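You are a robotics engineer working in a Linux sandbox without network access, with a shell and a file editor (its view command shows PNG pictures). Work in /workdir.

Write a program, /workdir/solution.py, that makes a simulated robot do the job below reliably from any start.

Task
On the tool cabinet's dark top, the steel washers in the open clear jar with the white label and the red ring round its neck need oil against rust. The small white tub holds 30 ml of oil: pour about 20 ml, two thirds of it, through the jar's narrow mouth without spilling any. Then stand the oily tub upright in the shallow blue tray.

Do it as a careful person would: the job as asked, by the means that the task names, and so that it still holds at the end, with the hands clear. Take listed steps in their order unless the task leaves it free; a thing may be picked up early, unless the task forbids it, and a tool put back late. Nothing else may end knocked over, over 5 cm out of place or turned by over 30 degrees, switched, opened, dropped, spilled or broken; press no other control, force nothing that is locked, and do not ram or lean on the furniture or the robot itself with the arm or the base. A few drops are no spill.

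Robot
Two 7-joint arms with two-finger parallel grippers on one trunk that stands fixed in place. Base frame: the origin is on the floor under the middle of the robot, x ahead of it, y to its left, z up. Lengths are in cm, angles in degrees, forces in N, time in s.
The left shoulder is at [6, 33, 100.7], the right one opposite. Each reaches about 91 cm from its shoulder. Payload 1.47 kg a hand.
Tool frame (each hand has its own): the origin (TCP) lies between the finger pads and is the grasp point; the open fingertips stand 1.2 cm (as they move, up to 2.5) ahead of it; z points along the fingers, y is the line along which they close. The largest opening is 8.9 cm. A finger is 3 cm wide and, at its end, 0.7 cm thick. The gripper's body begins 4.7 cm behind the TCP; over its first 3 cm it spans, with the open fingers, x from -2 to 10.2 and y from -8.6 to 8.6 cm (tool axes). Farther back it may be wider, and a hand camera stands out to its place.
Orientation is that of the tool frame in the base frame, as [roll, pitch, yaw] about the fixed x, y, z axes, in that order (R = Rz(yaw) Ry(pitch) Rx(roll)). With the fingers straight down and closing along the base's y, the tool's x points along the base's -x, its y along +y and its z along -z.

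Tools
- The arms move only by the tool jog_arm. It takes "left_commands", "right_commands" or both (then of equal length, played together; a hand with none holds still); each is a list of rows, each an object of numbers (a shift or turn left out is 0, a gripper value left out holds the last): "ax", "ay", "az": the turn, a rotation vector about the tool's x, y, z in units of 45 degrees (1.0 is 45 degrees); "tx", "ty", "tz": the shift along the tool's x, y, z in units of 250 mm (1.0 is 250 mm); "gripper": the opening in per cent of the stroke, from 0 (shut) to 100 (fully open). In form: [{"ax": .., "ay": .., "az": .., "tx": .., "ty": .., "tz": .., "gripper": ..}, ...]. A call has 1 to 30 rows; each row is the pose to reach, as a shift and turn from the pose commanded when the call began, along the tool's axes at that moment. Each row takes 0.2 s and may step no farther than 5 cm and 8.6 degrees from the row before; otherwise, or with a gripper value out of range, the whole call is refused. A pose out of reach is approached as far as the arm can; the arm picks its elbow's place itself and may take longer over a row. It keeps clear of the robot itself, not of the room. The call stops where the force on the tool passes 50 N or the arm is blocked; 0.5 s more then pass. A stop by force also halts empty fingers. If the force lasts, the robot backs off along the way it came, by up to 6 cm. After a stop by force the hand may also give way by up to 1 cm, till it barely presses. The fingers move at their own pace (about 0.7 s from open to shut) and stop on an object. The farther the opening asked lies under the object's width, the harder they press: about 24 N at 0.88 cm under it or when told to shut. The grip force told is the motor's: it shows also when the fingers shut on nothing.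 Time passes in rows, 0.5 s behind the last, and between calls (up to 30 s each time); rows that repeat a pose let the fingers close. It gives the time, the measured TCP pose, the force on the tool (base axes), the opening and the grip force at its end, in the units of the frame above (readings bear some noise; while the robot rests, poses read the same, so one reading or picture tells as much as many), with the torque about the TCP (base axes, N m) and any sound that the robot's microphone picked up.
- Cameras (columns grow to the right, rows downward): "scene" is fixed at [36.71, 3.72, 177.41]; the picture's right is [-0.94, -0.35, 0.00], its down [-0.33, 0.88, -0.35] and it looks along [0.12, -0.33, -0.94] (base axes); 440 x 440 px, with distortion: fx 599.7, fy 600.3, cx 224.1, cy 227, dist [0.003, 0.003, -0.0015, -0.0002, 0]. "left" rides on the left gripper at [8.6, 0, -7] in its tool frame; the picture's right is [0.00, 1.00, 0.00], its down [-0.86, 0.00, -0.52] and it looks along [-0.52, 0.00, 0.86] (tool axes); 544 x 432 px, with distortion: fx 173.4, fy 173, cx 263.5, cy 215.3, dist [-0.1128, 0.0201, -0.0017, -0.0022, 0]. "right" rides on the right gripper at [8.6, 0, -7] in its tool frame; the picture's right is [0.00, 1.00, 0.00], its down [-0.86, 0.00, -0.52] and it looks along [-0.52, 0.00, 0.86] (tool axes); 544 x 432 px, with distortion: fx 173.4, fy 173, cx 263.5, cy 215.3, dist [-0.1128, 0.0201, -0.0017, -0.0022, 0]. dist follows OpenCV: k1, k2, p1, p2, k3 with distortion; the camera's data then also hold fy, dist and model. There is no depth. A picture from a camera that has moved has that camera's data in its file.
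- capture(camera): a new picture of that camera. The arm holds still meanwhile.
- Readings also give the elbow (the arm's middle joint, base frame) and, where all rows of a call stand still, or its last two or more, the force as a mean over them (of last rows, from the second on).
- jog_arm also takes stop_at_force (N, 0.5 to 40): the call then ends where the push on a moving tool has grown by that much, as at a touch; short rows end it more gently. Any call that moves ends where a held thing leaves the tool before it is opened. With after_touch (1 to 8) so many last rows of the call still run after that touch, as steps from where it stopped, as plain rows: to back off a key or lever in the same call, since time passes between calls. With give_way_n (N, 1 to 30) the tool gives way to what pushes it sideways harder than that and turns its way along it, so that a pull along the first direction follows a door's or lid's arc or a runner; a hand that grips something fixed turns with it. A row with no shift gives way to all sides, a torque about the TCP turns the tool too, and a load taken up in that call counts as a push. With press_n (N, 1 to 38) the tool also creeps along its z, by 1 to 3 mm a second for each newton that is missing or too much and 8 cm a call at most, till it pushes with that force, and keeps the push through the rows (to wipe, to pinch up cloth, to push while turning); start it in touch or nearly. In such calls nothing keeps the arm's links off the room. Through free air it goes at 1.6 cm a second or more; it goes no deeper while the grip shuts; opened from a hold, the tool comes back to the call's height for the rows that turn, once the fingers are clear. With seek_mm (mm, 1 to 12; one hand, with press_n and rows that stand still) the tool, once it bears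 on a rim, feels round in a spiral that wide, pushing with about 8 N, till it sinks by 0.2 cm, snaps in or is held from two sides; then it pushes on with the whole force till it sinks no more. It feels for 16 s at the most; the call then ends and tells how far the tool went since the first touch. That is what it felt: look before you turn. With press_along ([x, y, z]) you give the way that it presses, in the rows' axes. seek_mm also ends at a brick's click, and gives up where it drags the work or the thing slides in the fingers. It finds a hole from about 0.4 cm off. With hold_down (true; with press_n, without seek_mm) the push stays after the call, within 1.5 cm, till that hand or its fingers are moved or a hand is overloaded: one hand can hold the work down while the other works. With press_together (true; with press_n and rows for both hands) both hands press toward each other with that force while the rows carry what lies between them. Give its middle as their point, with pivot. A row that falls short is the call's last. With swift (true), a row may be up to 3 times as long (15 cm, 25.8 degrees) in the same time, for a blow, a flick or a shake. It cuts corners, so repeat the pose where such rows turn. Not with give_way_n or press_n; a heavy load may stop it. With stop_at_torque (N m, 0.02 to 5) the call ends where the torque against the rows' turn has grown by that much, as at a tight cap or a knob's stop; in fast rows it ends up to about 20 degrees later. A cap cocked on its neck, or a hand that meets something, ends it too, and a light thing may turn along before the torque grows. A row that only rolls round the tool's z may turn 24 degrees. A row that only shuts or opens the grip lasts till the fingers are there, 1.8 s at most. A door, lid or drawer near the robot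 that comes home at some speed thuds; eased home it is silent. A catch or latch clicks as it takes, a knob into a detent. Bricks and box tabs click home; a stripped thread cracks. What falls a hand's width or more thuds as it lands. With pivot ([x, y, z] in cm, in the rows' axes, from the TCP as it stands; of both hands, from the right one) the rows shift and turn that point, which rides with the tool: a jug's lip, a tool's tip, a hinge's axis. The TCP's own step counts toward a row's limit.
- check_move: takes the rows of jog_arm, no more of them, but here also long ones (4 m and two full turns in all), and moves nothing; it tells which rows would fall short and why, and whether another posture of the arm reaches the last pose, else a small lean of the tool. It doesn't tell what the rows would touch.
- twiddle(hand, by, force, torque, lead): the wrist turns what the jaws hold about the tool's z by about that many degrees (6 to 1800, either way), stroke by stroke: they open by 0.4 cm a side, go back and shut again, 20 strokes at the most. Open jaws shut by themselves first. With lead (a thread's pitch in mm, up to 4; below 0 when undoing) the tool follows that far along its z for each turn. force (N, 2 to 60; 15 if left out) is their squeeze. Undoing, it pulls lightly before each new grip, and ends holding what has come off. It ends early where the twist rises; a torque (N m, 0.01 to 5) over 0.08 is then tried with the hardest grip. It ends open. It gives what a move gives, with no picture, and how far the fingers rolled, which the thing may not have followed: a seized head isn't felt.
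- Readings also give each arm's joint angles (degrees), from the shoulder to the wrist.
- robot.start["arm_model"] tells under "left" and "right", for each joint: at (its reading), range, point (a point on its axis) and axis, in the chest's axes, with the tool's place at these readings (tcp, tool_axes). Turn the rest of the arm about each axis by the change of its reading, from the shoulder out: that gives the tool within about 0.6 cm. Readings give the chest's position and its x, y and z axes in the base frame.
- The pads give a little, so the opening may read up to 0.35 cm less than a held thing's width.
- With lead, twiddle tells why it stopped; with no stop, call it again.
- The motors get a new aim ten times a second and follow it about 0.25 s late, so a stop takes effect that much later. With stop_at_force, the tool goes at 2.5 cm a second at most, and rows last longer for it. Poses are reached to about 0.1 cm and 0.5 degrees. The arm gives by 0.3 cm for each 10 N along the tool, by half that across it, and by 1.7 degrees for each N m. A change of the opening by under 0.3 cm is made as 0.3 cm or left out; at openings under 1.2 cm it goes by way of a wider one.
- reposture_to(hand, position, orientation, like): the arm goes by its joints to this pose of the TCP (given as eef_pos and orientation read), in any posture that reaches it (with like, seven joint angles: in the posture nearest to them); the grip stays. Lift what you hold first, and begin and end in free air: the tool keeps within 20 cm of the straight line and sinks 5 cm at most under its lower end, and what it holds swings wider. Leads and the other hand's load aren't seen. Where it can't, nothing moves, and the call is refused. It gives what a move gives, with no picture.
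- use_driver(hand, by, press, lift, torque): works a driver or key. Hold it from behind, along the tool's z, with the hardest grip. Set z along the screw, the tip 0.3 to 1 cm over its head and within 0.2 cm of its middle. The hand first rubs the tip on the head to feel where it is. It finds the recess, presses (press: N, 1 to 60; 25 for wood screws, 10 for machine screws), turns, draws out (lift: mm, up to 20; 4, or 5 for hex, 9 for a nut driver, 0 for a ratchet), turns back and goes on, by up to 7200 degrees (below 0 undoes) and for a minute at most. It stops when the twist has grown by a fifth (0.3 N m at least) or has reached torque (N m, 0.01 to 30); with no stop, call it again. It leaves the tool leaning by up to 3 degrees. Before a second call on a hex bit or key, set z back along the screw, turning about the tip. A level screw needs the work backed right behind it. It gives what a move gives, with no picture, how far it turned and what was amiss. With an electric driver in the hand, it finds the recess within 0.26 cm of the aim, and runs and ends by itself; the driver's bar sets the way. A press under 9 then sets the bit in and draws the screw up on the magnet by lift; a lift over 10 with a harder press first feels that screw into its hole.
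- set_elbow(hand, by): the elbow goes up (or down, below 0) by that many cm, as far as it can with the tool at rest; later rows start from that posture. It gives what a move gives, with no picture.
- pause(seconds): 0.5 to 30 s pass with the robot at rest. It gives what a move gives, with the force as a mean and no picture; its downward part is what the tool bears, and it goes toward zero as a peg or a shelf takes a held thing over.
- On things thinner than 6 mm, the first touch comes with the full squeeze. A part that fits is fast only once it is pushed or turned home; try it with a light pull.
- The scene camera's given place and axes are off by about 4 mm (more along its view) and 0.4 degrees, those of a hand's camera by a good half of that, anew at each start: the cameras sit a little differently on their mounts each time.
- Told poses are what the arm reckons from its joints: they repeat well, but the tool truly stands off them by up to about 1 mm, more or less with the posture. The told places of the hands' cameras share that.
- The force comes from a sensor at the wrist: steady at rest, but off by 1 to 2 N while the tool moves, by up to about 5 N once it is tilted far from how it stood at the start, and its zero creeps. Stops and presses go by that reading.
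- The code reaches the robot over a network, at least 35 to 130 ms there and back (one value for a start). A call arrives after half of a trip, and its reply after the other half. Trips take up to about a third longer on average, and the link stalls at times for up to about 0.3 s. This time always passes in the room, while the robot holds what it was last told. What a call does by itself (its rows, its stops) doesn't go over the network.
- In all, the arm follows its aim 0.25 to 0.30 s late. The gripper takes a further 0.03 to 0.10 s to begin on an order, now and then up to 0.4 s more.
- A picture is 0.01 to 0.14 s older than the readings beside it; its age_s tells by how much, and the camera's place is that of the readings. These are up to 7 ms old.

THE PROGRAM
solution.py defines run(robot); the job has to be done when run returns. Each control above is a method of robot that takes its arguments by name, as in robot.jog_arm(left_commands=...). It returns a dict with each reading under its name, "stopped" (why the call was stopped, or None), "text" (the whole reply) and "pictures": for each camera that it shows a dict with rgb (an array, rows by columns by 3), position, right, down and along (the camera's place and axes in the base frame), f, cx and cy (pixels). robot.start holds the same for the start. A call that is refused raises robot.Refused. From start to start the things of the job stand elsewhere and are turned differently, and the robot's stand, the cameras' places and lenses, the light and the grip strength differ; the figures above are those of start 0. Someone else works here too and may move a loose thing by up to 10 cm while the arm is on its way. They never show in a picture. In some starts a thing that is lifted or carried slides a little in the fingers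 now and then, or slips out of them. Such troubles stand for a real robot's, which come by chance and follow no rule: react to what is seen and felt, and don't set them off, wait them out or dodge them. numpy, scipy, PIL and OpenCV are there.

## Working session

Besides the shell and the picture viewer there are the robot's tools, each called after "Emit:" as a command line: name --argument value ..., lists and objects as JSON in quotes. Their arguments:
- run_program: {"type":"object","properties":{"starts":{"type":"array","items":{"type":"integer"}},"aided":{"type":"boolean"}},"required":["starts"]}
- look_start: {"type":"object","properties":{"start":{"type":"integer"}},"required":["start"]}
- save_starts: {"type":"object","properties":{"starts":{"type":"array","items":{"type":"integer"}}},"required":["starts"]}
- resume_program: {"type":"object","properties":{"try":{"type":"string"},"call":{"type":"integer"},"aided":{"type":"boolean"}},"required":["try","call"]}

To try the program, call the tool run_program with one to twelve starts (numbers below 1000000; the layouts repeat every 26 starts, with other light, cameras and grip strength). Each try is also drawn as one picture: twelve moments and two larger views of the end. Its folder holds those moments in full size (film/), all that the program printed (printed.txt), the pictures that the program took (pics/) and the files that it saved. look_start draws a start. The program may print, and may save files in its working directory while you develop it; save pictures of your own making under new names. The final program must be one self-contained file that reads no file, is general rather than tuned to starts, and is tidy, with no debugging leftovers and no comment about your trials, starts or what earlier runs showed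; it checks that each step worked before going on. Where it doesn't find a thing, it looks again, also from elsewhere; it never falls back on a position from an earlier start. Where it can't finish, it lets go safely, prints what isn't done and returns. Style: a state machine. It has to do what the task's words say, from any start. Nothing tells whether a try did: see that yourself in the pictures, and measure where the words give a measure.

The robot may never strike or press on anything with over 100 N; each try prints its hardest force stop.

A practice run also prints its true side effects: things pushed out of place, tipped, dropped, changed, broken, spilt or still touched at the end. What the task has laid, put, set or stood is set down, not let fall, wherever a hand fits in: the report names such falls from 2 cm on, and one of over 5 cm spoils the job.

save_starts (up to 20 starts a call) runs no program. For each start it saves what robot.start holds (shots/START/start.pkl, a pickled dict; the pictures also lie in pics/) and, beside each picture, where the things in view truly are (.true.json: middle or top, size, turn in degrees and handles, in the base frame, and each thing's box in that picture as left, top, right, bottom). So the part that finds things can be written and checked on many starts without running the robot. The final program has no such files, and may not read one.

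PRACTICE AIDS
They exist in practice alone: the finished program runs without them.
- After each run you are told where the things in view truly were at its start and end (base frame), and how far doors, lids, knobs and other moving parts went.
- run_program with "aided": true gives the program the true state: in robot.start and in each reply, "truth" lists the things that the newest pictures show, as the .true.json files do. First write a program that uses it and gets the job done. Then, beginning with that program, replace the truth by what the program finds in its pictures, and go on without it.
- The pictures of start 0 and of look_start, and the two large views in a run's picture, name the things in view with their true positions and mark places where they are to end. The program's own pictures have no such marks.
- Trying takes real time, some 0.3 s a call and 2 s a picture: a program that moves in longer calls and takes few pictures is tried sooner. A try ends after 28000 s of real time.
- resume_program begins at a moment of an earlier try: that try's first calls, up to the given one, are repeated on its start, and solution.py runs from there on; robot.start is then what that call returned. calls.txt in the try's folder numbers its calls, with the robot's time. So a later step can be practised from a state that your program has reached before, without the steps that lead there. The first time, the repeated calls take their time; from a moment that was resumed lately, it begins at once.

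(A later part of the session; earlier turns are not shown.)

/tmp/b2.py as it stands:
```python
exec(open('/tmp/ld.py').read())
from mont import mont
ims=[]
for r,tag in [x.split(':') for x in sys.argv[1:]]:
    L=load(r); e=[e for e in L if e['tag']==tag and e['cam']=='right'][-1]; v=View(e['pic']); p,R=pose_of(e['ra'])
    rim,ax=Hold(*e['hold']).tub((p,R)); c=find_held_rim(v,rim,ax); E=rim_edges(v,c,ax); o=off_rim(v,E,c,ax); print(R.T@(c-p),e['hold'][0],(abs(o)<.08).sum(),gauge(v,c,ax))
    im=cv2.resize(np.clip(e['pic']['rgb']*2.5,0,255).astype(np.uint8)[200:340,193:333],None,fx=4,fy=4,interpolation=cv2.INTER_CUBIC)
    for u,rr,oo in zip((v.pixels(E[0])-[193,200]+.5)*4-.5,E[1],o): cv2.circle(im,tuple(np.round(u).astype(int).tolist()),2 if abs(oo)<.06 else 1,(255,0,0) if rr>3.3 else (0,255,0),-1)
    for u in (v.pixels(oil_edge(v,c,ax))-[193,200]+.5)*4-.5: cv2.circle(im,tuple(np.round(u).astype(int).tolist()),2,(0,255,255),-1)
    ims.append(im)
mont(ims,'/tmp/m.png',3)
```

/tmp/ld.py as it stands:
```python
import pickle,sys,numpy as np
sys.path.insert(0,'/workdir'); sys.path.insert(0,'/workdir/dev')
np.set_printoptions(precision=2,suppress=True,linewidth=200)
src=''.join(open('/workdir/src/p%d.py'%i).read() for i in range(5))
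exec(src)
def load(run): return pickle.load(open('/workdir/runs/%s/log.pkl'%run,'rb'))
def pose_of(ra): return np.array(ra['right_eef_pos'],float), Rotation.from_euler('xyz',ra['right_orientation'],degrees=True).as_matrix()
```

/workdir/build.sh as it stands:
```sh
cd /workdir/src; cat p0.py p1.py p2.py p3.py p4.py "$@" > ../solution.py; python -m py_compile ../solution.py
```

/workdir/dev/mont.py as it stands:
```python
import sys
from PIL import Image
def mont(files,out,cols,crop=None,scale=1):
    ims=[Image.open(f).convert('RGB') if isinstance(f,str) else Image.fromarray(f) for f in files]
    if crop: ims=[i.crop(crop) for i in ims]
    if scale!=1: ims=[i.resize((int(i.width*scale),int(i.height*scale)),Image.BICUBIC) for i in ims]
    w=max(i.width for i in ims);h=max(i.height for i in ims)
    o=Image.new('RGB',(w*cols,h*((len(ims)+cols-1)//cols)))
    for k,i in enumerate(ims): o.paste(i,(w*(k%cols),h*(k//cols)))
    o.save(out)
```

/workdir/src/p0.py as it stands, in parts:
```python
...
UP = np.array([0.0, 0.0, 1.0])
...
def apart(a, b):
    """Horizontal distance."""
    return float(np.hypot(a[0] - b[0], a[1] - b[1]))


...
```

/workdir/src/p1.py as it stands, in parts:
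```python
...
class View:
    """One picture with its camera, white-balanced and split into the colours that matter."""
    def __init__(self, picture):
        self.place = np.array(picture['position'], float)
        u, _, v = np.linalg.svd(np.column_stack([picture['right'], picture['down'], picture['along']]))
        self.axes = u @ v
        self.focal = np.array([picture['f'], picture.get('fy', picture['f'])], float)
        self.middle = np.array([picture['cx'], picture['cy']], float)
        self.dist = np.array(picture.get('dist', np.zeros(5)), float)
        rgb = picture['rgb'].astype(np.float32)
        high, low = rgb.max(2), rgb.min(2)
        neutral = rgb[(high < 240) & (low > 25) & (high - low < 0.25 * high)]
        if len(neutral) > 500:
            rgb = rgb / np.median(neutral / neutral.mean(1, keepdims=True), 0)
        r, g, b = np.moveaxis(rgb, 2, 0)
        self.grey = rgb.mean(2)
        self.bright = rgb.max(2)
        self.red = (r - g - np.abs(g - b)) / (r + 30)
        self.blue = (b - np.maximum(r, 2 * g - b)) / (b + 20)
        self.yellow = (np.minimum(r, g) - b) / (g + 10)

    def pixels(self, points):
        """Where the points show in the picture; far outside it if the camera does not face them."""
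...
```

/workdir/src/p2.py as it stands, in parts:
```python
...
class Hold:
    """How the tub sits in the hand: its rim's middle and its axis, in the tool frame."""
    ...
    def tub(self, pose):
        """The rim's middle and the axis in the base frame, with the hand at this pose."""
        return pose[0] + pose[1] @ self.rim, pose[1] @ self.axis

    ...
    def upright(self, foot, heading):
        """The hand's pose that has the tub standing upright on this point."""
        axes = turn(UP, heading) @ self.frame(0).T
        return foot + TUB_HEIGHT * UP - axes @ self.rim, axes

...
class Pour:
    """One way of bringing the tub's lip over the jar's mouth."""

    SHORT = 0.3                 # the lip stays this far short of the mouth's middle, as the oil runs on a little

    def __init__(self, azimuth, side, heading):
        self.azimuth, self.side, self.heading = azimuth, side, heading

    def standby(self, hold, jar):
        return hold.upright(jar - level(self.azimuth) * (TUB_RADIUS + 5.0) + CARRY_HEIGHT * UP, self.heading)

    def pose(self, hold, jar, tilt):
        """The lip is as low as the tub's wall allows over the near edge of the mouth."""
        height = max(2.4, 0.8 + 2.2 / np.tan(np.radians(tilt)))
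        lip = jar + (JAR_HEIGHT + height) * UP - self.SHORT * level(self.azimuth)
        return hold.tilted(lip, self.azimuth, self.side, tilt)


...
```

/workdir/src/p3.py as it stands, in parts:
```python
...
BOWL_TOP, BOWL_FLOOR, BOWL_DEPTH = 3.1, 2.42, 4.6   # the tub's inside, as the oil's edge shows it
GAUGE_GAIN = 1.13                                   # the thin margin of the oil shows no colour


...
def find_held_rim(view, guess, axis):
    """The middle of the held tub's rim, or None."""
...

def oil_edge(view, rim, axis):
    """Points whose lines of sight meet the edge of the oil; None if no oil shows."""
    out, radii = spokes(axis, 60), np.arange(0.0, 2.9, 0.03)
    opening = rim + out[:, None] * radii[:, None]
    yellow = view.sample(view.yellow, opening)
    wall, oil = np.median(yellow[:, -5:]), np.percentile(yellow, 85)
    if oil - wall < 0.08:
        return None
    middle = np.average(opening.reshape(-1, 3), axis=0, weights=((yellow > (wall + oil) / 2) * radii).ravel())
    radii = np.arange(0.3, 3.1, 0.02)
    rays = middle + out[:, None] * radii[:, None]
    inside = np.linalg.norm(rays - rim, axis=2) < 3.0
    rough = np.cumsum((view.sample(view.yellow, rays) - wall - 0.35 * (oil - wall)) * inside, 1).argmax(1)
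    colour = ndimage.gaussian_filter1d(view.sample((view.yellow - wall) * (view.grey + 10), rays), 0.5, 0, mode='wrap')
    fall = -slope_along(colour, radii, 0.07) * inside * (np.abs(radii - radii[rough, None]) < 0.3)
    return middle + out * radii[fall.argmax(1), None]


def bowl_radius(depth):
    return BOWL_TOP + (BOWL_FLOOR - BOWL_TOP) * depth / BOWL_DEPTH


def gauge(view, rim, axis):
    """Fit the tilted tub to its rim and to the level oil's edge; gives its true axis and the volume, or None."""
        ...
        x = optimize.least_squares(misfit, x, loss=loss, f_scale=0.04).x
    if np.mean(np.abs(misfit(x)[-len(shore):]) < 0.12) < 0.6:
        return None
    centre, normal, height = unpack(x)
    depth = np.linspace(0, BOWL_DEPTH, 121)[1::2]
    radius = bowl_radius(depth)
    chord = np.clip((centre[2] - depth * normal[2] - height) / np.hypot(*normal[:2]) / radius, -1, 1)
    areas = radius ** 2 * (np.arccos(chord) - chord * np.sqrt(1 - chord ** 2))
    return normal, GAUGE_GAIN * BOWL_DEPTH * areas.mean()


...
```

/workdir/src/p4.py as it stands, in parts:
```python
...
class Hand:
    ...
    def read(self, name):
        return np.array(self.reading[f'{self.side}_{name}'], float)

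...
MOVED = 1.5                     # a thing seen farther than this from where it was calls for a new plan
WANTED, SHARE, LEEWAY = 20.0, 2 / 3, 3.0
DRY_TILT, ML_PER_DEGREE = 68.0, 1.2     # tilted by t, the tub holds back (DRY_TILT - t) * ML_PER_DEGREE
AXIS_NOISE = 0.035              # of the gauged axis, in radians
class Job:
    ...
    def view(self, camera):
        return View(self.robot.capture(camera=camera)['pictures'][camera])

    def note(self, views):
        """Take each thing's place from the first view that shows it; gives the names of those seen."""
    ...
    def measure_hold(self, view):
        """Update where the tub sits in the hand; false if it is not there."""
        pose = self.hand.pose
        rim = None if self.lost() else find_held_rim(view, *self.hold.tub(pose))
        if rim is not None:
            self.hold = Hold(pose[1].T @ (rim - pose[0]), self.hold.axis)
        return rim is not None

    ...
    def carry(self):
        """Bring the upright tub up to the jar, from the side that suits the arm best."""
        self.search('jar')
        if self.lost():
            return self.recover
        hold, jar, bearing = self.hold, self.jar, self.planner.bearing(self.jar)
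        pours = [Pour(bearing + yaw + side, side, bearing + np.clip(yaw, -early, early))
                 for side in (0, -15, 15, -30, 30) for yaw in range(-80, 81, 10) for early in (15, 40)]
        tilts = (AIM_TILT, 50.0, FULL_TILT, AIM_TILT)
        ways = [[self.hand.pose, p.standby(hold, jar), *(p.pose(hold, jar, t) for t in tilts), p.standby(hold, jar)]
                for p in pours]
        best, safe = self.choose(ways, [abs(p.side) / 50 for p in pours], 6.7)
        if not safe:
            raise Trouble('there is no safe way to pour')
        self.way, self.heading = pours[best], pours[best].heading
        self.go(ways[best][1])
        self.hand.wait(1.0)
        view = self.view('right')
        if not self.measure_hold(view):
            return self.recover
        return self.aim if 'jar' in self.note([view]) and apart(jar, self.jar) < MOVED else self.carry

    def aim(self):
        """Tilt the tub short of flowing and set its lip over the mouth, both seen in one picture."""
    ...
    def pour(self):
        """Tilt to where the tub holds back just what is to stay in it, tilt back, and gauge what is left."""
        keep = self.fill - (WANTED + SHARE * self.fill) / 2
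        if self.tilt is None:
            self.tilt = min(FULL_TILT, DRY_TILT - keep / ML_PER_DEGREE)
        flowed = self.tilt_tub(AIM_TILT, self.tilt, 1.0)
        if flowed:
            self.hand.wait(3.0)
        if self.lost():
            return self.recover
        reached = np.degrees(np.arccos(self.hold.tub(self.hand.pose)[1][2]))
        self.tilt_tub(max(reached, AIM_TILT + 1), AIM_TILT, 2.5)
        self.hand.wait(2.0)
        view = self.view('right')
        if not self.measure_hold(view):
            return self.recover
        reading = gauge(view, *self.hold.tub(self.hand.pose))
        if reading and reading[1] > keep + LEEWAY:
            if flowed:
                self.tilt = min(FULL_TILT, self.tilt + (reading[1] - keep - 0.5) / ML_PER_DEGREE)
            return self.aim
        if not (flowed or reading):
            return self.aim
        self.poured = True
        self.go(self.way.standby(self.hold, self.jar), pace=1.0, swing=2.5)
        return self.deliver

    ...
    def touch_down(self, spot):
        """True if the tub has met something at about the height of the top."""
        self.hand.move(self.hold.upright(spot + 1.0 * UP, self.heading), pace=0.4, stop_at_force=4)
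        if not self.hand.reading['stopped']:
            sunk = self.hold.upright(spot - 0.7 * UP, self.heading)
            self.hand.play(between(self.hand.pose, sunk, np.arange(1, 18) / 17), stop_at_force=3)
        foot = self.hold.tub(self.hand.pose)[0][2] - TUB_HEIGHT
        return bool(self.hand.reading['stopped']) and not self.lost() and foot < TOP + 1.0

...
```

View /tmp/m.png

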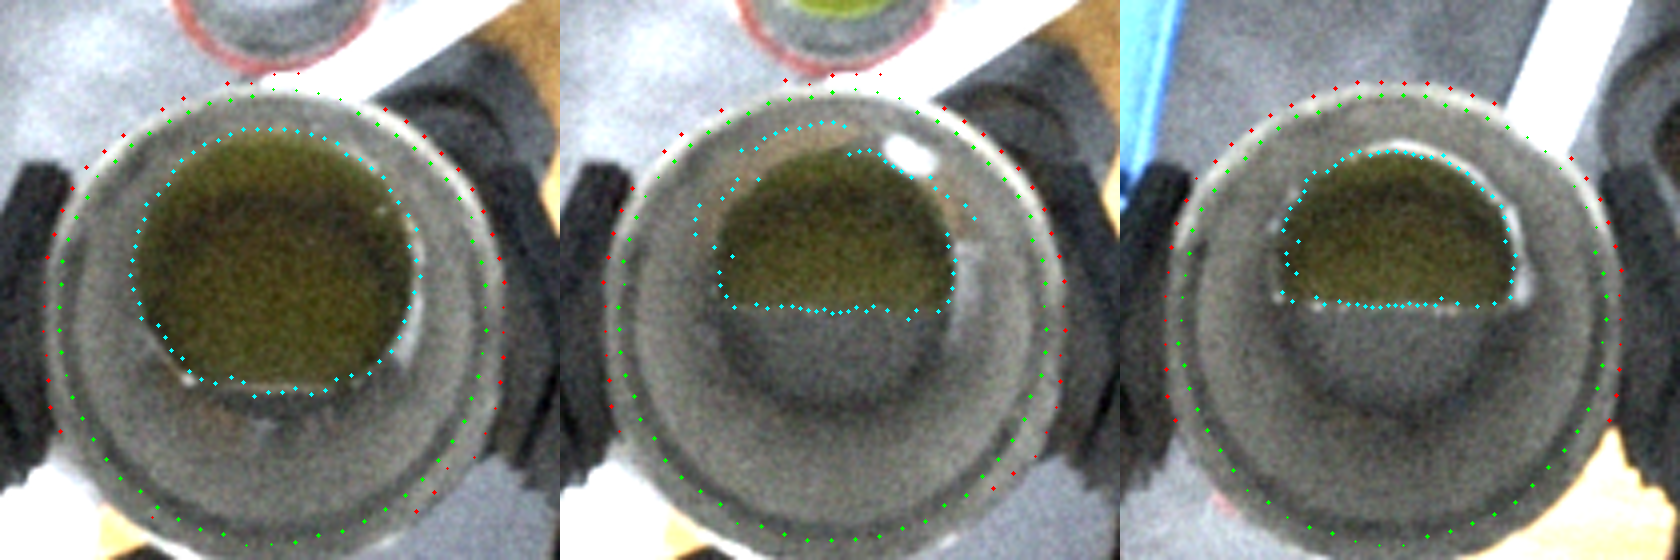

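```bash
cd /workdir; cat > /tmp/b3.py <<'E'
exec(open('/tmp/ld.py').read())
import glob,os
LEFT={1:12,2:13,4:11,5:22,6:12,7:14,8:8,11:11,13:19,15:12,17:13,18:17}
if not os.path.exists('/tmp/gd.pkl'):
    D=[]
    for r in sorted(glob.glob('/workdir/runs/019_*')+glob.glob('/workdir/runs/02[01]_*')):
        r=os.path.basename(r)
        for e in load(r):
            if e['cam']=='right' and e['hold'] and e['tag'] in ('aim','back','c33'):
                t=[x for x in e['truth'] if x['name']=='tub'][0]
                p,R=pose_of(e['ra']); rim,ax=Hold(*e['hold']).tub((p,R)); v=View(e['pic']); c=find_held_rim(v,rim,ax)
                full=e['tag']=='aim' or r[:3]=='020'
                D.append(dict(run=r,tag=e['tag'],pic=e['pic'],c=c,ax=ax,tilt=t['tilt'],V=29.3 if full else LEFT[int(r[9:])],full=full))
    pickle.dump(D,open('/tmp/gd.pkl','wb'))
D=pickle.load(open('/tmp/gd.pkl','rb'))
GAUGE_GAIN=1.0
def wb(pic):
    rgb=pic['rgb'].astype(np.float32); high, low = rgb.max(2), rgb.min(2)
    neutral = rgb[(high < 240) & (low > 25) & (high - low < 0.25 * high)]
    return np.moveaxis(rgb / np.median(neutral / neutral.mean(1, keepdims=True), 0),2,0)
for k,blur in ((None,0),(0,0),(0.5,0),(1,0),(1,0.7),(1.5,0.7)):
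    rows=[]
    for d in D:
        v=View(d['pic']); r,g,b=wb(d['pic'])
        if k is not None:
            ch=g-b-k*(r-g)
            if blur: ch=cv2.GaussianBlur(ch,(0,0),blur)
            v.yellow=ch/(v.grey+10)
        o=gauge(v,d['c'],d['ax'])
        rows.append((d['full'],d['V'],o[1] if o else np.nan,np.degrees(np.arccos(o[0][2]))-d['tilt'] if o else np.nan))
    a=np.array(rows,float); ok=np.isfinite(a[:,2]); f=(a[:,0]>0)&ok; l=(a[:,0]==0)&ok
    co=np.polyfit(a[ok,2],a[ok,1],1); e=np.polyval(co,a[:,2])-a[:,1]
    print(k,blur,'fails',(~ok).sum(),co,'full err %.2f max %.1f'%(e[f].std(),abs(e[f]).max()),'left err %.2f %.2f max %.1f'%(e[l].mean(),e[l].std(),abs(e[l]).max()),'tilt full %.1f %.1f max %.1f'%(a[f,3].mean(),a[f,3].std(),abs(a[f,3]).max()),'left %.1f %.1f'%(a[l,3].mean(),a[l,3].std()))
E
python /tmp/b3.py
```

```text
None 0 fails 1 [1.03 1.88] full err 0.94 max 3.2 left err 0.20 0.61 max 2.0 tilt full 0.3 1.2 max 3.2 left 3.4 1.2
0 0 fails 0 [1.04 1.93] full err 0.90 max 3.3 left err 0.19 0.63 max 2.3 tilt full 0.1 1.1 max 3.5 left 3.9 1.4
0.5 0 fails 0 [1.05 1.88] full err 0.82 max 2.9 left err 0.20 0.69 max 2.6 tilt full 0.4 1.1 max 3.2 left 4.0 1.5
1 0 fails 0 [1.04 1.92] full err 0.73 max 2.2 left err 0.20 0.73 max 2.7 tilt full 0.6 1.1 max 3.5 left 3.9 1.3
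1 0.7 fails 0 [1.04 1.99] full err 0.88 max 3.0 left err 0.22 0.73 max 2.7 tilt full 0.4 1.1 max 4.0 left 4.1 1.3
1.5 0.7 fails 0 [1.04 1.98] full err 0.83 max 2.5 left err 0.21 0.75 max 2.9 tilt full 0.7 1.0 max 3.6 left 4.1 1.3
```

```bash
cd /workdir/src; python - <<'E'
p1=open('p1.py').read()
p1=p1.replace("""        self.yellow = (np.minimum(r, g) - b) / (g + 10)
""","""        self.yellow = (np.minimum(r, g) - b) / (g + 10)
        self.olive = (2 * g - r - b) / (self.grey + 10)
""")
open('p1.py','w').write(p1)
p3=open('p3.py').read()
p3=p3.replace("""GAUGE_GAIN = 1.13                                   # the thin margin of the oil shows no colour
""","""GAUGE_GAIN, GAUGE_MARGIN = 1.04, 1.9                # the oil's thin margin shows no colour
""")
p3=p3.replace("return normal, GAUGE_GAIN * BOWL_DEPTH * areas.mean()","return normal, GAUGE_GAIN * BOWL_DEPTH * areas.mean() + GAUGE_MARGIN")
a=p3.index('def oil_edge'); b=p3.index('def bowl_radius')
s=p3[a:b].replace('view.yellow','view.olive').replace('yellow','olive')
p3=p3[:a]+s+p3[b:]
open('p3.py','w').write(p3)
p4=open('p4.py').read()
p4=p4.replace("DRY_TILT, ML_PER_DEGREE = 68.0, 1.2 ","DRY_TILT, ML_PER_DEGREE = 71.0, 1.0 ")
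p4=p4.replace("""        view = self.view('right')
        if not self.measure_hold(view):
            return self.recover
        return self.aim if 'jar' in self.note([view]) and apart(jar, self.jar) < MOVED else self.carry
""","""        view = self.view('right')
        if not self.measure_hold(view):
            return self.recover
        self.note([view])
        return self.carry if apart(jar, self.jar) > MOVED else self.aim
""")
p4=p4.replace("sunk = self.hold.upright(spot - 0.7 * UP, self.heading)","sunk = self.hold.upright(spot - 1.0 * UP, self.heading)").replace("np.arange(1, 18) / 17","np.arange(1, 21) / 20")
p4=p4.replace("""        reading = gauge(view, *self.hold.tub(self.hand.pose))
""","""        reading = gauge(view, *self.hold.tub(self.hand.pose))
        print('pour: fill %.1f tilt %.1f left' % (self.fill, self.tilt), reading and round(reading[1], 1))
""")
open('p4.py','w').write(p4)
p2=open('p2.py').read()
p2=p2.replace("SHORT = 0.3 ","SHORT = 0.2 ")
open('p2.py','w').write(p2)
E
cd /workdir; sh build.sh dev_tail.py
```

```text
(no output)
```

Emit:
run_program --starts '[1,5,9,15,17,20,21,23]' --aided true

```text
start 1: the program ran to its end; ended at 95 s after 53 calls; force stops 0; side effects: none; picture: runs/022_start1/film.png
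truly, at the start (base frame, cm): tub middle [62.9, -37.1, 87.2], turned 133.0 degrees; washer jar middle [55.8, -9.3, 89.6], turned -77.0 degrees; parts tray middle [69.1, -21.0, 85.9], turned -90.0 degrees; washer middle [54.7, -9.0, 85.5], turned -77.0 degrees; washer middle [56.6, -8.5, 85.5], turned -77.0 degrees; jar lid middle [66.0, -3.0, 85.7], turned -90.0 degrees
truly, at the end (base frame, cm): tub middle [68.8, -21.0, 87.6], turned 141.0 degrees; washer jar middle [55.8, -9.3, 89.6], turned -77.0 degrees; parts tray middle [69.1, -21.0, 85.9], turned -90.0 degrees; spray bottle trigger middle [73.9, -35.5, 107.5], turned to -0.0 degrees (shut 0.0, open 20.0); spray bottle middle [75.1, -39.0, 98.5], turned -70.0 degrees; sponge middle [82.1, -27.0, 86.6]; jar lid middle [66.0, -3.0, 85.7], turned -90.0 degrees; bench power supply plug middle [97.5, -12.0, 103.0], turned -90.0 degrees; supply amps knob middle [78.8, 3.9, 91.0], turned to -45.0 degrees (shut -45.0, open 45.0); top tool cabinet drawer middle [63.8, -15.0, 75.3], slid to 0.0 (shut 0.0, open 37.5); bench power supply cord middle [94.8, -9.0, 89.4]; supply volts knob middle [78.8, 10.1, 91.0], turned to -45.0 degrees (shut -45.0, open 45.0); bench power supply middle [86.9, 7.0, 92.3], turned -90.0 degrees; supply power switch middle [79.7, 11.8, 87.5], turned to -14.0 degrees (shut -14.0, open 14.0); second tool cabinet drawer middle [63.8, -15.0, 64.4], slid to 0.0 (shut 0.0, open 37.5)
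truly, parts that move: spray bottle trigger turns from 0 (shut) to 20 (open) degrees: -0 at the start, -0 to -0 on the way, -0 at the end; top tool cabinet drawer slides from 0 (shut) to 375 (open) mm: 0 at the start, 0 to 0 on the way, 0 at the end; supply amps knob turns from -45 (shut) to 45 (open) degrees: -45 at the start, -45 to -45 on the way, -45 at the end; supply volts knob turns from -45 (shut) to 45 (open) degrees: -45 at the start, -45 to -45 on the way, -45 at the end; supply power switch turns from -14 (shut) to 14 (open) degrees: -14 at the start, -14 to -14 on the way, -14 at the end; second tool cabinet drawer slides from 0 (shut) to 375 (open) mm: 0 at the start, 0 to 0 on the way, 0 at the end; third tool cabinet drawer slides from 0 (shut) to 375 (open) mm: 0 at the start, 0 to 0 on the way, 0 at the end
pour: fill 28.5 tilt 62.0 left 10.1
tray 0.0 0.0 0.0
tray 0.0 0.4 7.9
survey reach grasp lift search carry aim pour search deliver set_down verify

start 5: the program ran to its end; ended at 99 s after 53 calls; force stops 0; side effects: none; picture: runs/022_start5/film.png
truly, at the start (base frame, cm): tub middle [64.0, -36.0, 87.2], turned 18.0 degrees; washer jar middle [60.3, -20.4, 89.6], turned 16.0 degrees; parts tray middle [77.6, -25.3, 85.9], turned 1.0 degrees; washer middle [59.5, -19.6, 85.5], turned 16.0 degrees; washer middle [60.0, -21.5, 85.5], turned 16.0 degrees; jar lid middle [71.0, -3.0, 85.7], turned -90.0 degrees
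truly, at the end (base frame, cm): tub middle [77.5, -25.2, 87.6], turned 29.0 degrees; washer jar middle [60.3, -20.4, 89.6], turned 16.0 degrees; parts tray middle [77.6, -25.3, 85.9], turned 1.0 degrees; spray bottle trigger middle [81.9, -35.5, 107.5], turned to -0.0 degrees (shut 0.0, open 20.0); spray bottle middle [83.1, -39.0, 98.5], turned -70.0 degrees; sponge middle [90.1, -27.0, 86.6]; bench power supply plug middle [102.5, -12.0, 103.0], turned -90.0 degrees; jar lid middle [71.0, -3.0, 85.7], turned -90.0 degrees; bench power supply cord middle [99.8, -9.0, 89.4]; supply amps knob middle [83.8, 3.9, 91.0], turned to -45.0 degrees (shut -45.0, open 45.0); top tool cabinet drawer middle [68.8, -15.0, 75.3], slid to 0.0 (shut 0.0, open 37.5); bench power supply middle [91.9, 7.0, 92.3], turned -90.0 degrees; supply volts knob middle [83.8, 10.1, 91.0], turned to -45.0 degrees (shut -45.0, open 45.0); supply power switch middle [84.7, 11.8, 87.5], turned to -14.0 degrees (shut -14.0, open 14.0); second tool cabinet drawer middle [68.8, -15.0, 64.4], slid to 0.0 (shut 0.0, open 37.5)
truly, parts that move: spray bottle trigger turns from 0 (shut) to 20 (open) degrees: -0 at the start, -0 to -0 on the way, -0 at the end; top tool cabinet drawer slides from 0 (shut) to 375 (open) mm: 0 at the start, 0 to 0 on the way, 0 at the end; supply amps knob turns from -45 (shut) to 45 (open) degrees: -45 at the start, -45 to -45 on the way, -45 at the end; supply volts knob turns from -45 (shut) to 45 (open) degrees: -45 at the start, -45 to -45 on the way, -45 at the end; supply power switch turns from -14 (shut) to 14 (open) degrees: -14 at the start, -14 to -14 on the way, -14 at the end; second tool cabinet drawer slides from 0 (shut) to 375 (open) mm: 0 at the start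, 0 to 0 on the way, 0 at the end; third tool cabinet drawer slides from 0 (shut) to 375 (open) mm: 0 at the start, 0 to 0 on the way, 0 at the end
pour: fill 29.8 tilt 61.1 left 10.9
tray 0.0 0.0 0.0
tray 0.0 1.2 18.0
survey reach grasp lift search carry aim pour search deliver set_down verify

start 9: the program ran to its end; ended at 106 s after 60 calls; force stops 0; side effects: none; picture: runs/022_start9/film.png
truly, at the start (base frame, cm): tub middle [66.9, -37.8, 87.2], turned -24.0 degrees; washer jar middle [66.7, -27.8, 89.6], turned 108.0 degrees; parts tray middle [65.4, -12.8, 85.9], turned -112.0 degrees; jar lid middle [66.0, 2.0, 85.7], turned -90.0 degrees
truly, at the end (base frame, cm): tub middle [66.6, -12.1, 87.6], turned -36.0 degrees; washer jar middle [66.7, -27.8, 89.6], turned 108.0 degrees; parts tray middle [65.4, -12.8, 85.9], turned -112.0 degrees; spray bottle trigger middle [80.8, -25.3, 107.5], turned to -0.0 degrees (shut 0.0, open 20.0); jar lid middle [66.0, 2.0, 85.7], turned -90.0 degrees; spray bottle middle [82.0, -28.8, 98.5], turned -70.0 degrees; supply amps knob middle [78.8, 8.9, 91.0], turned to -45.0 degrees (shut -45.0, open 45.0); sponge middle [89.0, -16.7, 86.6]; bench power supply plug middle [97.5, -7.0, 103.0], turned -90.0 degrees; top tool cabinet drawer middle [63.8, -10.0, 75.3], slid to 0.0 (shut 0.0, open 37.5); supply volts knob middle [78.8, 15.1, 91.0], turned to -45.0 degrees (shut -45.0, open 45.0); bench power supply cord middle [94.8, -4.0, 89.4]; bench power supply middle [86.9, 12.0, 92.3], turned -90.0 degrees; supply power switch middle [79.7, 16.8, 87.5], turned to -14.0 degrees (shut -14.0, open 14.0); second tool cabinet drawer middle [63.8, -10.0, 64.4], slid to 0.0 (shut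 0.0, open 37.5)
truly, parts that move: spray bottle trigger turns from 0 (shut) to 20 (open) degrees: -0 at the start, -0 to -0 on the way, -0 at the end; top tool cabinet drawer slides from 0 (shut) to 375 (open) mm: 0 at the start, 0 to 0 on the way, 0 at the end; supply amps knob turns from -45 (shut) to 45 (open) degrees: -45 at the start, -45 to -45 on the way, -45 at the end; supply volts knob turns from -45 (shut) to 45 (open) degrees: -45 at the start, -45 to -45 on the way, -45 at the end; supply power switch turns from -14 (shut) to 14 (open) degrees: -14 at the start, -14 to -14 on the way, -14 at the end; second tool cabinet drawer slides from 0 (shut) to 375 (open) mm: 0 at the start, 0 to 0 on the way, 0 at the end; third tool cabinet drawer slides from 0 (shut) to 375 (open) mm: 0 at the start, 0 to 0 on the way, 0 at the end
pour: fill 26.9 tilt 63.1 left 7.4
tray 0.0 0.0 19.4
tray 0.0 0.6 14.7
survey reach grasp lift search carry aim pour search deliver set_down verify

start 15: the program ran to its end; ended at 105 s after 57 calls; force stops 0; side effects: none; picture: runs/022_start15/film.png
truly, at the start (base frame, cm): tub middle [55.8, -21.9, 87.2], turned 1.0 degrees; washer jar middle [59.6, 11.1, 89.6], turned 119.0 degrees; parts tray middle [78.1, -5.6, 85.9], turned -115.0 degrees; washer middle [59.0, 12.1, 85.5], turned 119.0 degrees
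truly, at the end (base frame, cm): tub middle [78.6, -5.9, 87.6], turned 33.0 degrees; washer jar middle [59.6, 11.1, 89.6], turned 119.0 degrees; parts tray middle [78.1, -5.6, 85.9], turned -115.0 degrees; bench power supply plug middle [97.5, -7.0, 103.0], turned -90.0 degrees; supply amps knob middle [78.8, 8.9, 91.0], turned to -45.0 degrees (shut -45.0, open 45.0); bench power supply cord middle [94.8, -4.0, 89.4]; bench power supply middle [86.9, 12.0, 92.3], turned -90.0 degrees; jar lid middle [66.0, 2.0, 85.7], turned -90.0 degrees; supply volts knob middle [78.8, 15.1, 91.0], turned to -45.0 degrees (shut -45.0, open 45.0); sponge middle [92.6, -22.0, 86.6]; supply power switch middle [79.7, 16.8, 87.5], turned to -14.0 degrees (shut -14.0, open 14.0); spray bottle middle [85.5, -34.0, 98.5], turned -70.0 degrees; top tool cabinet drawer middle [63.8, -10.0, 75.3], slid to 0.0 (shut 0.0, open 37.5); second tool cabinet drawer middle [63.8, -10.0, 64.4], slid to 0.0 (shut 0.0, open 37.5)
truly, parts that move: top tool cabinet drawer slides from 0 (shut) to 375 (open) mm: 0 at the start, 0 to 0 on the way, 0 at the end; supply amps knob turns from -45 (shut) to 45 (open) degrees: -45 at the start, -45 to -45 on the way, -45 at the end; spray bottle trigger turns from 0 (shut) to 20 (open) degrees: -0 at the start, -0 to -0 on the way, -0 at the end; supply volts knob turns from -45 (shut) to 45 (open) degrees: -45 at the start, -45 to -45 on the way, -45 at the end; supply power switch turns from -14 (shut) to 14 (open) degrees: -14 at the start, -14 to -14 on the way, -14 at the end; second tool cabinet drawer slides from 0 (shut) to 375 (open) mm: 0 at the start, 0 to 0 on the way, 0 at the end; third tool cabinet drawer slides from 0 (shut) to 375 (open) mm: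 0 at the start, 0 to 0 on the way, 0 at the end; alcohol pot lid turns from 0 (shut) to 120 (open) degrees: -0 at the start, -0 to -0 on the way, -0 at the end
pour: fill 28.3 tilt 62.1 left 9.7
tray 0.0 0.0 0.0
tray 0.0 1.3 11.8
survey reach grasp lift search carry aim pour search deliver set_down verify

start 17: the program ran to its end; ended at 164 s after 96 calls; force stops 0; side effects: none; picture: runs/022_start17/film.png
truly, at the start (base frame, cm): tub middle [57.9, -43.1, 87.2], turned 132.0 degrees; washer jar middle [52.6, -5.7, 89.6], turned -13.0 degrees; parts tray middle [77.3, -11.3, 85.9], turned -78.0 degrees; washer middle [52.3, -4.6, 85.5], turned -13.0 degrees; washer middle [51.8, -6.5, 85.5], turned -13.0 degrees; spray bottle trigger middle [72.2, -35.5, 107.5], turned to -0.0 degrees (shut 0.0, open 20.0); jar lid middle [61.0, -3.0, 85.7], turned -90.0 degrees; spray bottle middle [73.4, -39.0, 98.5], turned -70.0 degrees; supply amps knob middle [73.8, 3.9, 91.0], turned to -45.0 degrees (shut -45.0, open 45.0); supply volts knob middle [73.8, 10.1, 91.0], turned to -45.0 degrees (shut -45.0, open 45.0)
truly, at the end (base frame, cm): tub middle [77.3, -11.1, 87.6], turned -174.0 degrees; washer jar middle [52.6, -5.7, 89.6], turned -13.0 degrees; parts tray middle [77.3, -11.3, 85.9], turned -78.0 degrees; bench power supply plug middle [92.5, -12.0, 103.0], turned -90.0 degrees; bench power supply cord middle [89.8, -9.0, 89.4]; supply amps knob middle [73.8, 3.9, 91.0], turned to -45.0 degrees (shut -45.0, open 45.0); bench power supply middle [81.9, 7.0, 92.3], turned -90.0 degrees; spray bottle trigger middle [72.2, -35.5, 107.5], turned to -0.0 degrees (shut 0.0, open 20.0); sponge middle [80.4, -27.0, 86.6];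 supply volts knob middle [73.8, 10.1, 91.0], turned to -45.0 degrees (shut -45.0, open 45.0); jar lid middle [61.0, -3.0, 85.7], turned -90.0 degrees; supply power switch middle [74.7, 11.8, 87.5], turned to -14.0 degrees (shut -14.0, open 14.0); spray bottle middle [73.4, -39.0, 98.5], turned -70.0 degrees; top tool cabinet drawer middle [58.8, -15.0, 75.3], slid to 0.0 (shut 0.0, open 37.5)
truly, parts that move: spray bottle trigger turns from 0 (shut) to 20 (open) degrees: -0 at the start, -0 to -0 on the way, -0 at the end; supply amps knob turns from -45 (shut) to 45 (open) degrees: -45 at the start, -45 to -45 on the way, -45 at the end; supply volts knob turns from -45 (shut) to 45 (open) degrees: -45 at the start, -45 to -45 on the way, -45 at the end; top tool cabinet drawer slides from 0 (shut) to 375 (open) mm: 0 at the start, 0 to 0 on the way, 0 at the end; supply power switch turns from -14 (shut) to 14 (open) degrees: -14 at the start, -14 to -14 on the way, -14 at the end; second tool cabinet drawer slides from 0 (shut) to 375 (open) mm: 0 at the start, 0 to 0 on the way, 0 at the end; third tool cabinet drawer slides from 0 (shut) to 375 (open) mm: 0 at the start, 0 to 0 on the way, 0 at the end
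pour: fill 27.0 tilt 63.0 left 7.2
tray 0.0 0.0 1.4
tray 0.0 0.7 7.7
tray 0.0 0.0 0.0
tray 0.0 0.8 5.8
survey reach grasp lift search carry aim pour search deliver set_down verify survey reach grasp lift search deliver set_down verify

start 20: the program ran to its end; ended at 97 s after 53 calls; force stops 0; side effects: none; picture: runs/022_start20/film.png
truly, at the start (base frame, cm): tub middle [61.1, -39.7, 87.2], turned -47.0 degrees; washer jar middle [57.1, -19.8, 89.6], turned -112.0 degrees; parts tray middle [69.1, -21.0, 85.9], turned -90.0 degrees; spray bottle trigger middle [73.9, -35.5, 107.5], turned to -0.0 degrees (shut 0.0, open 20.0); washer middle [56.4, -18.9, 85.5], turned -112.0 degrees; washer middle [56.7, -20.9, 85.5], turned -112.0 degrees; washer middle [58.2, -19.6, 85.5], turned -112.0 degrees; jar lid middle [66.0, -3.0, 85.7], turned -90.0 degrees
truly, at the end (base frame, cm): tub middle [69.5, -19.3, 87.6], turned -81.0 degrees; washer jar middle [57.1, -19.8, 89.6], turned -112.0 degrees; parts tray middle [69.1, -21.0, 85.9], turned -90.0 degrees; spray bottle trigger middle [73.9, -35.5, 107.5], turned to -0.0 degrees (shut 0.0, open 20.0); spray bottle middle [75.1, -39.0, 98.5], turned -70.0 degrees; sponge middle [82.1, -27.0, 86.6]; jar lid middle [66.0, -3.0, 85.7], turned -90.0 degrees; bench power supply plug middle [97.5, -12.0, 103.0], turned -90.0 degrees; supply amps knob middle [78.8, 3.9, 91.0], turned to -45.0 degrees (shut -45.0, open 45.0); top tool cabinet drawer middle [63.8, -15.0, 75.3], slid to 0.0 (shut 0.0, open 37.5); bench power supply cord middle [94.8, -9.0, 89.4]; supply volts knob middle [78.8, 10.1, 91.0], turned to -45.0 degrees (shut -45.0, open 45.0); bench power supply middle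 [86.9, 7.0, 92.3], turned -90.0 degrees; supply power switch middle [79.7, 11.8, 87.5], turned to -14.0 degrees (shut -14.0, open 14.0); second tool cabinet drawer middle [63.8, -15.0, 64.4], slid to 0.0 (shut 0.0, open 37.5)
truly, parts that move: spray bottle trigger turns from 0 (shut) to 20 (open) degrees: -0 at the start, -0 to -0 on the way, -0 at the end; top tool cabinet drawer slides from 0 (shut) to 375 (open) mm: 0 at the start, 0 to 0 on the way, 0 at the end; supply amps knob turns from -45 (shut) to 45 (open) degrees: -45 at the start, -45 to -45 on the way, -45 at the end; supply volts knob turns from -45 (shut) to 45 (open) degrees: -45 at the start, -45 to -45 on the way, -45 at the end; supply power switch turns from -14 (shut) to 14 (open) degrees: -14 at the start, -14 to -14 on the way, -14 at the end; second tool cabinet drawer slides from 0 (shut) to 375 (open) mm: 0 at the start, 0 to 0 on the way, 0 at the end; third tool cabinet drawer slides from 0 (shut) to 375 (open) mm: 0 at the start, 0 to 0 on the way, 0 at the end
pour: fill 28.6 tilt 61.9 left 8.7
tray 0.0 0.0 9.0
tray 0.0 0.0 32.4
survey reach grasp lift search carry aim pour search deliver set_down verify

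start 21: the program ran to its end; ended at 247 s after 171 calls; force stops 0; side effects: none; picture: runs/022_start21/film.png
truly, at the start (base frame, cm): tub middle [56.5, -13.1, 87.2], turned -88.0 degrees; washer jar middle [57.0, 2.1, 89.6], turned -162.0 degrees; parts tray middle [63.4, -31.0, 85.9], turned 167.0 degrees; washer middle [57.2, 3.2, 85.5], turned -162.0 degrees; washer middle [57.9, 1.3, 85.5], turned -162.0 degrees; jar lid middle [66.0, -3.0, 85.7], turned -90.0 degrees
truly, at the end (base frame, cm): tub middle [64.0, -30.1, 87.6], turned -83.0 degrees; washer jar middle [57.0, 2.1, 89.6], turned -162.0 degrees; parts tray middle [63.7, -30.1, 85.9], turned 167.0 degrees; spray bottle trigger middle [85.3, -35.5, 107.5], turned to -0.0 degrees (shut 0.0, open 20.0); spray bottle middle [86.5, -39.0, 98.5], turned -70.0 degrees; jar lid middle [66.0, -3.0, 85.7], turned -90.0 degrees; top tool cabinet drawer middle [63.8, -15.0, 75.3], slid to 0.0 (shut 0.0, open 37.5); sponge middle [93.7, -27.0, 86.7]; bench power supply plug middle [97.5, -12.0, 103.0], turned -90.0 degrees; supply amps knob middle [78.8, 3.9, 91.0], turned to -45.0 degrees (shut -45.0, open 45.0); bench power supply cord middle [94.8, -9.0, 89.4]; second tool cabinet drawer middle [63.8, -15.0, 64.4], slid to 0.0 (shut 0.0, open 37.5)
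truly, parts that move: top tool cabinet drawer slides from 0 (shut) to 375 (open) mm: 0 at the start, 0 to 0 on the way, 0 at the end; supply amps knob turns from -45 (shut) to 45 (open) degrees: -45 at the start, -45 to -45 on the way, -45 at the end; supply volts knob turns from -45 (shut) to 45 (open) degrees: -45 at the start, -45 to -45 on the way, -45 at the end; supply power switch turns from -14 (shut) to 14 (open) degrees: -14 at the start, -14 to -14 on the way, -14 at the end; second tool cabinet drawer slides from 0 (shut) to 375 (open) mm: 0 at the start, 0 to 0 on the way, 0 at the end; third tool cabinet drawer slides from 0 (shut) to 375 (open) mm: 0 at the start, 0 to 0 on the way, 0 at the end; alcohol pot lid turns from 0 (shut) to 120 (open) degrees: -0 at the start, -0 to -0 on the way, -0 at the end; spray bottle trigger turns from 0 (shut) to 20 (open) degrees: -0 at the start, -0 to -0 on the way, -0 at the end
pour: fill 29.5 tilt 61.3 left 9.7
tray 0.0 0.0 0.0
tray 0.0 0.5 7.4
tray 0.0 0.0 0.0
tray 0.0 1.4 10.4
survey reach grasp lift search carry aim pour search deliver set_down verify survey reach survey reach survey reach survey reach survey reach survey reach survey reach grasp lift search deliver set_down verify

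start 23: the program ran to its end; ended at 143 s after 88 calls; force stops 0; side effects: none; picture: runs/022_start23/film.png
truly, at the start (base frame, cm): tub middle [59.5, -33.4, 87.2], turned 128.0 degrees; washer jar middle [61.2, -20.8, 89.6], turned 81.0 degrees; parts tray middle [73.2, -13.7, 85.9], turned 85.0 degrees; spray bottle trigger middle [77.0, -30.5, 107.5], turned to -0.0 degrees (shut 0.0, open 20.0); washer middle [60.1, -21.2, 85.5], turned 81.0 degrees
truly, at the end (base frame, cm): tub middle [73.1, -13.2, 87.6], turned 120.0 degrees; washer jar middle [61.2, -20.8, 89.6], turned 81.0 degrees; parts tray middle [73.1, -13.8, 85.9], turned 84.0 degrees; spray bottle trigger middle [77.0, -30.5, 107.5], turned to -0.0 degrees (shut 0.0, open 20.0); spray bottle middle [78.2, -34.0, 98.5], turned -70.0 degrees; sponge middle [85.2, -22.0, 86.6]; bench power supply plug middle [97.5, -7.0, 103.0], turned -90.0 degrees; jar lid middle [66.0, 2.0, 85.7], turned -90.0 degrees; supply amps knob middle [78.8, 8.9, 91.0], turned to -45.0 degrees (shut -45.0, open 45.0); bench power supply cord middle [94.8, -4.0, 89.4]; top tool cabinet drawer middle [63.8, -10.0, 75.3], slid to 0.0 (shut 0.0, open 37.5); bench power supply middle [86.9, 12.0, 92.3], turned -90.0 degrees; supply volts knob middle [78.8, 15.1, 91.0], turned to -45.0 degrees (shut -45.0, open 45.0); supply power switch middle [79.7, 16.8, 87.5], turned to -14.0 degrees (shut -14.0, open 14.0); second tool cabinet drawer middle [63.8, -10.0, 64.4], slid to 0.0 (shut 0.0, open 37.5)
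truly, parts that move: spray bottle trigger turns from 0 (shut) to 20 (open) degrees: -0 at the start, -0 to -0 on the way, -0 at the end; top tool cabinet drawer slides from 0 (shut) to 375 (open) mm: 0 at the start, 0 to 0 on the way, 0 at the end; supply amps knob turns from -45 (shut) to 45 (open) degrees: -45 at the start, -45 to -45 on the way, -45 at the end; supply volts knob turns from -45 (shut) to 45 (open) degrees: -45 at the start, -45 to -45 on the way, -45 at the end; supply power switch turns from -14 (shut) to 14 (open) degrees: -14 at the start, -14 to -14 on the way, -14 at the end; second tool cabinet drawer slides from 0 (shut) to 375 (open) mm: 0 at the start, 0 to 0 on the way, 0 at the end; third tool cabinet drawer slides from 0 (shut) to 375 (open) mm: 0 at the start, 0 to 0 on the way, 0 at the end
pour: fill 55.1 tilt 44.2 left None
tray 0.0 2.4 36.2
tray 0.0 0.0 11.0
tray 0.0 4.3 40.4
tray 0.0 0.0 11.2
survey reach grasp lift search carry aim search carry aim pour search deliver set_down search deliver set_down verify
```

```bash
cd /workdir; python /tmp/b2.py 022_start23:aim 022_start9:aim 022_start17:aim 022_start23:pour 022_start9:pour 022_start17:pour; cat > /tmp/b4.py <<'E'
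exec(open('/tmp/ld.py').read())
for r in sys.argv[1:]:
  for e in load(r):
    if e['cam']=='right' and e['hold']:
        t=[x for x in e['truth'] if x['name']=='tub'][0]; p,R=pose_of(e['ra']); rim,ax=Hold(*e['hold']).tub((p,R))
        print(r,e['tag'],'gap',e['ra']['right_finger_gap'],'tilt',t['tilt'],round(np.degrees(np.arccos(ax[2])),1),'hold',e['hold'][0],e['hold'][1],'true',R.T@(np.array(t['centre'])+2.25*ax-p),e['way'] and e['way']['side'])
E
python /tmp/b4.py 022_start23
```

```text
[-1.51 -0.1   0.52] [-1.57  0.02  0.5 ] 58 None
[-0.9   0.05  0.83] [-0.93 -0.01  0.82] 55 (array([-0.04, -0.52,  0.85]), np.float64(26.85902977527124))
[ 0.59  0.24 -0.74] [ 0.53  0.38 -0.57] 62 (array([ 0.47, -0.25,  0.84]), np.float64(27.03859561995155))
[-1.44 -0.03  0.47] [-1.51 -0.1   0.52] 55 None
[-0.88 -0.07  0.72] [-0.9   0.05  0.83] 63 (array([-0.06, -0.55,  0.83]), np.float64(7.423911764197175))
[ 0.71  0.3  -0.8 ] [ 0.59  0.24 -0.74] 71 (array([ 0.54, -0.2 ,  0.82]), np.float64(7.160454628965262))
022_start23 lift gap 6.64 tilt 9 0.1 hold [ 0.49  0.   -0.49] [ 0.71  0.   -0.71] true [-0.28 -0.07  0.38] None
022_start23 search gap 6.64 tilt 9 0.1 hold [-0.51 -0.08  0.77] [ 0.71  0.   -0.71] true [-0.28 -0.07  0.38] None
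022_start23 carry gap 6.64 tilt 9 0.1 hold [-0.51 -0.08  0.77] [ 0.71  0.   -0.71] true [-0.29 -0.04  0.41] 0
022_start23 aim gap 6.64 tilt 24 32.7 hold [-0.5  -0.09  0.78] [ 0.71  0.   -0.71] true [-0.23  0.    0.41] 0
022_start23 aim gap 6.64 tilt 30 33.4 hold [-0.24 -0.    0.29] [ 0.63  0.01 -0.77] true [-0.38  0.    0.24] 0
022_start23 aim gap 6.64 tilt 30 32.9 hold [-1.16 -0.08  0.61] [ 0.63  0.01 -0.77] true [-0.36  0.04  0.31] 0
022_start23 aim gap 6.64 tilt 38 32.8 hold [-2.2  -0.06  2.17] [ 0.52  0.01 -0.85] true [-0.69 -0.01  0.12] 0
022_start23 search gap 6.64 tilt 6 0.4 hold [-1.55 -0.05  0.52] [ 0.52  0.01 -0.85] true [-0.71 -0.06  0.11] 0
022_start23 carry gap 6.64 tilt 5 0.2 hold [-1.55 -0.05  0.52] [ 0.52  0.01 -0.85] true [-0.66  0.03  0.09] 0
022_start23 aim gap 6.64 tilt 38 32.4 hold [-0.07 -0.19 -0.05] [ 0.52  0.01 -0.85] true [-0.63  0.    0.07] 0
022_start23 aim gap 6.6 tilt 37 33.3 hold [-1.57  0.02  0.5 ] [ 0.52  0.01 -0.85] true [-0.6  -0.16  0.13] 0
022_start23 pour gap 6.6 tilt 36 32.8 hold [-1.51 -0.1   0.52] [ 0.52  0.01 -0.85] true [-0.61 -0.15  0.12] 0
022_start23 search gap 6.56 tilt 9 0.2 hold [-1.44 -0.03  0.47] [ 0.52  0.01 -0.85] true [-0.54 -0.33  0.05] 0
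022_start23 deliver gap 6.56 tilt 9 0.2 hold [-1.44 -0.03  0.47] [ 0.52  0.01 -0.85] true [-0.54 -0.33  0.05] 0
022_start23 set_down gap 6.56 tilt 9 0.4 hold [-0.34 -0.14  0.24] [ 0.52  0.01 -0.85] true [-0.56 -0.27  0.12] 0
022_start23 set_down gap 6.56 tilt 8 0.2 hold [-0.99 -0.29  0.38] [ 0.52  0.01 -0.85] true [-0.59 -0.33  0.1 ] 0
022_start23 search gap 6.56 tilt 9 0.3 hold [-0.13 -0.37  0.03] [ 0.52  0.01 -0.85] true [-0.54 -0.31  0.07] 0
022_start23 search gap 6.52 tilt 10 0.3 hold [-0.13 -0.37  0.03] [ 0.52  0.01 -0.85] true [-0.56 -0.36 -0.04] 0
022_start23 deliver gap 6.52 tilt 10 0.3 hold [-0.13 -0.37  0.03] [ 0.52  0.01 -0.85] true [-0.56 -0.36 -0.04] 0
022_start23 set_down gap 6.52 tilt 10 0.3 hold [-0.14 -0.12 -0.02] [ 0.52  0.01 -0.85] true [-0.55 -0.37  0.04] 0
022_start23 set_down gap 6.52 tilt 10 0.3 hold [-1.13 -0.34  0.38] [ 0.52  0.01 -0.85] true [-0.56 -0.29 -0.02] 0
```

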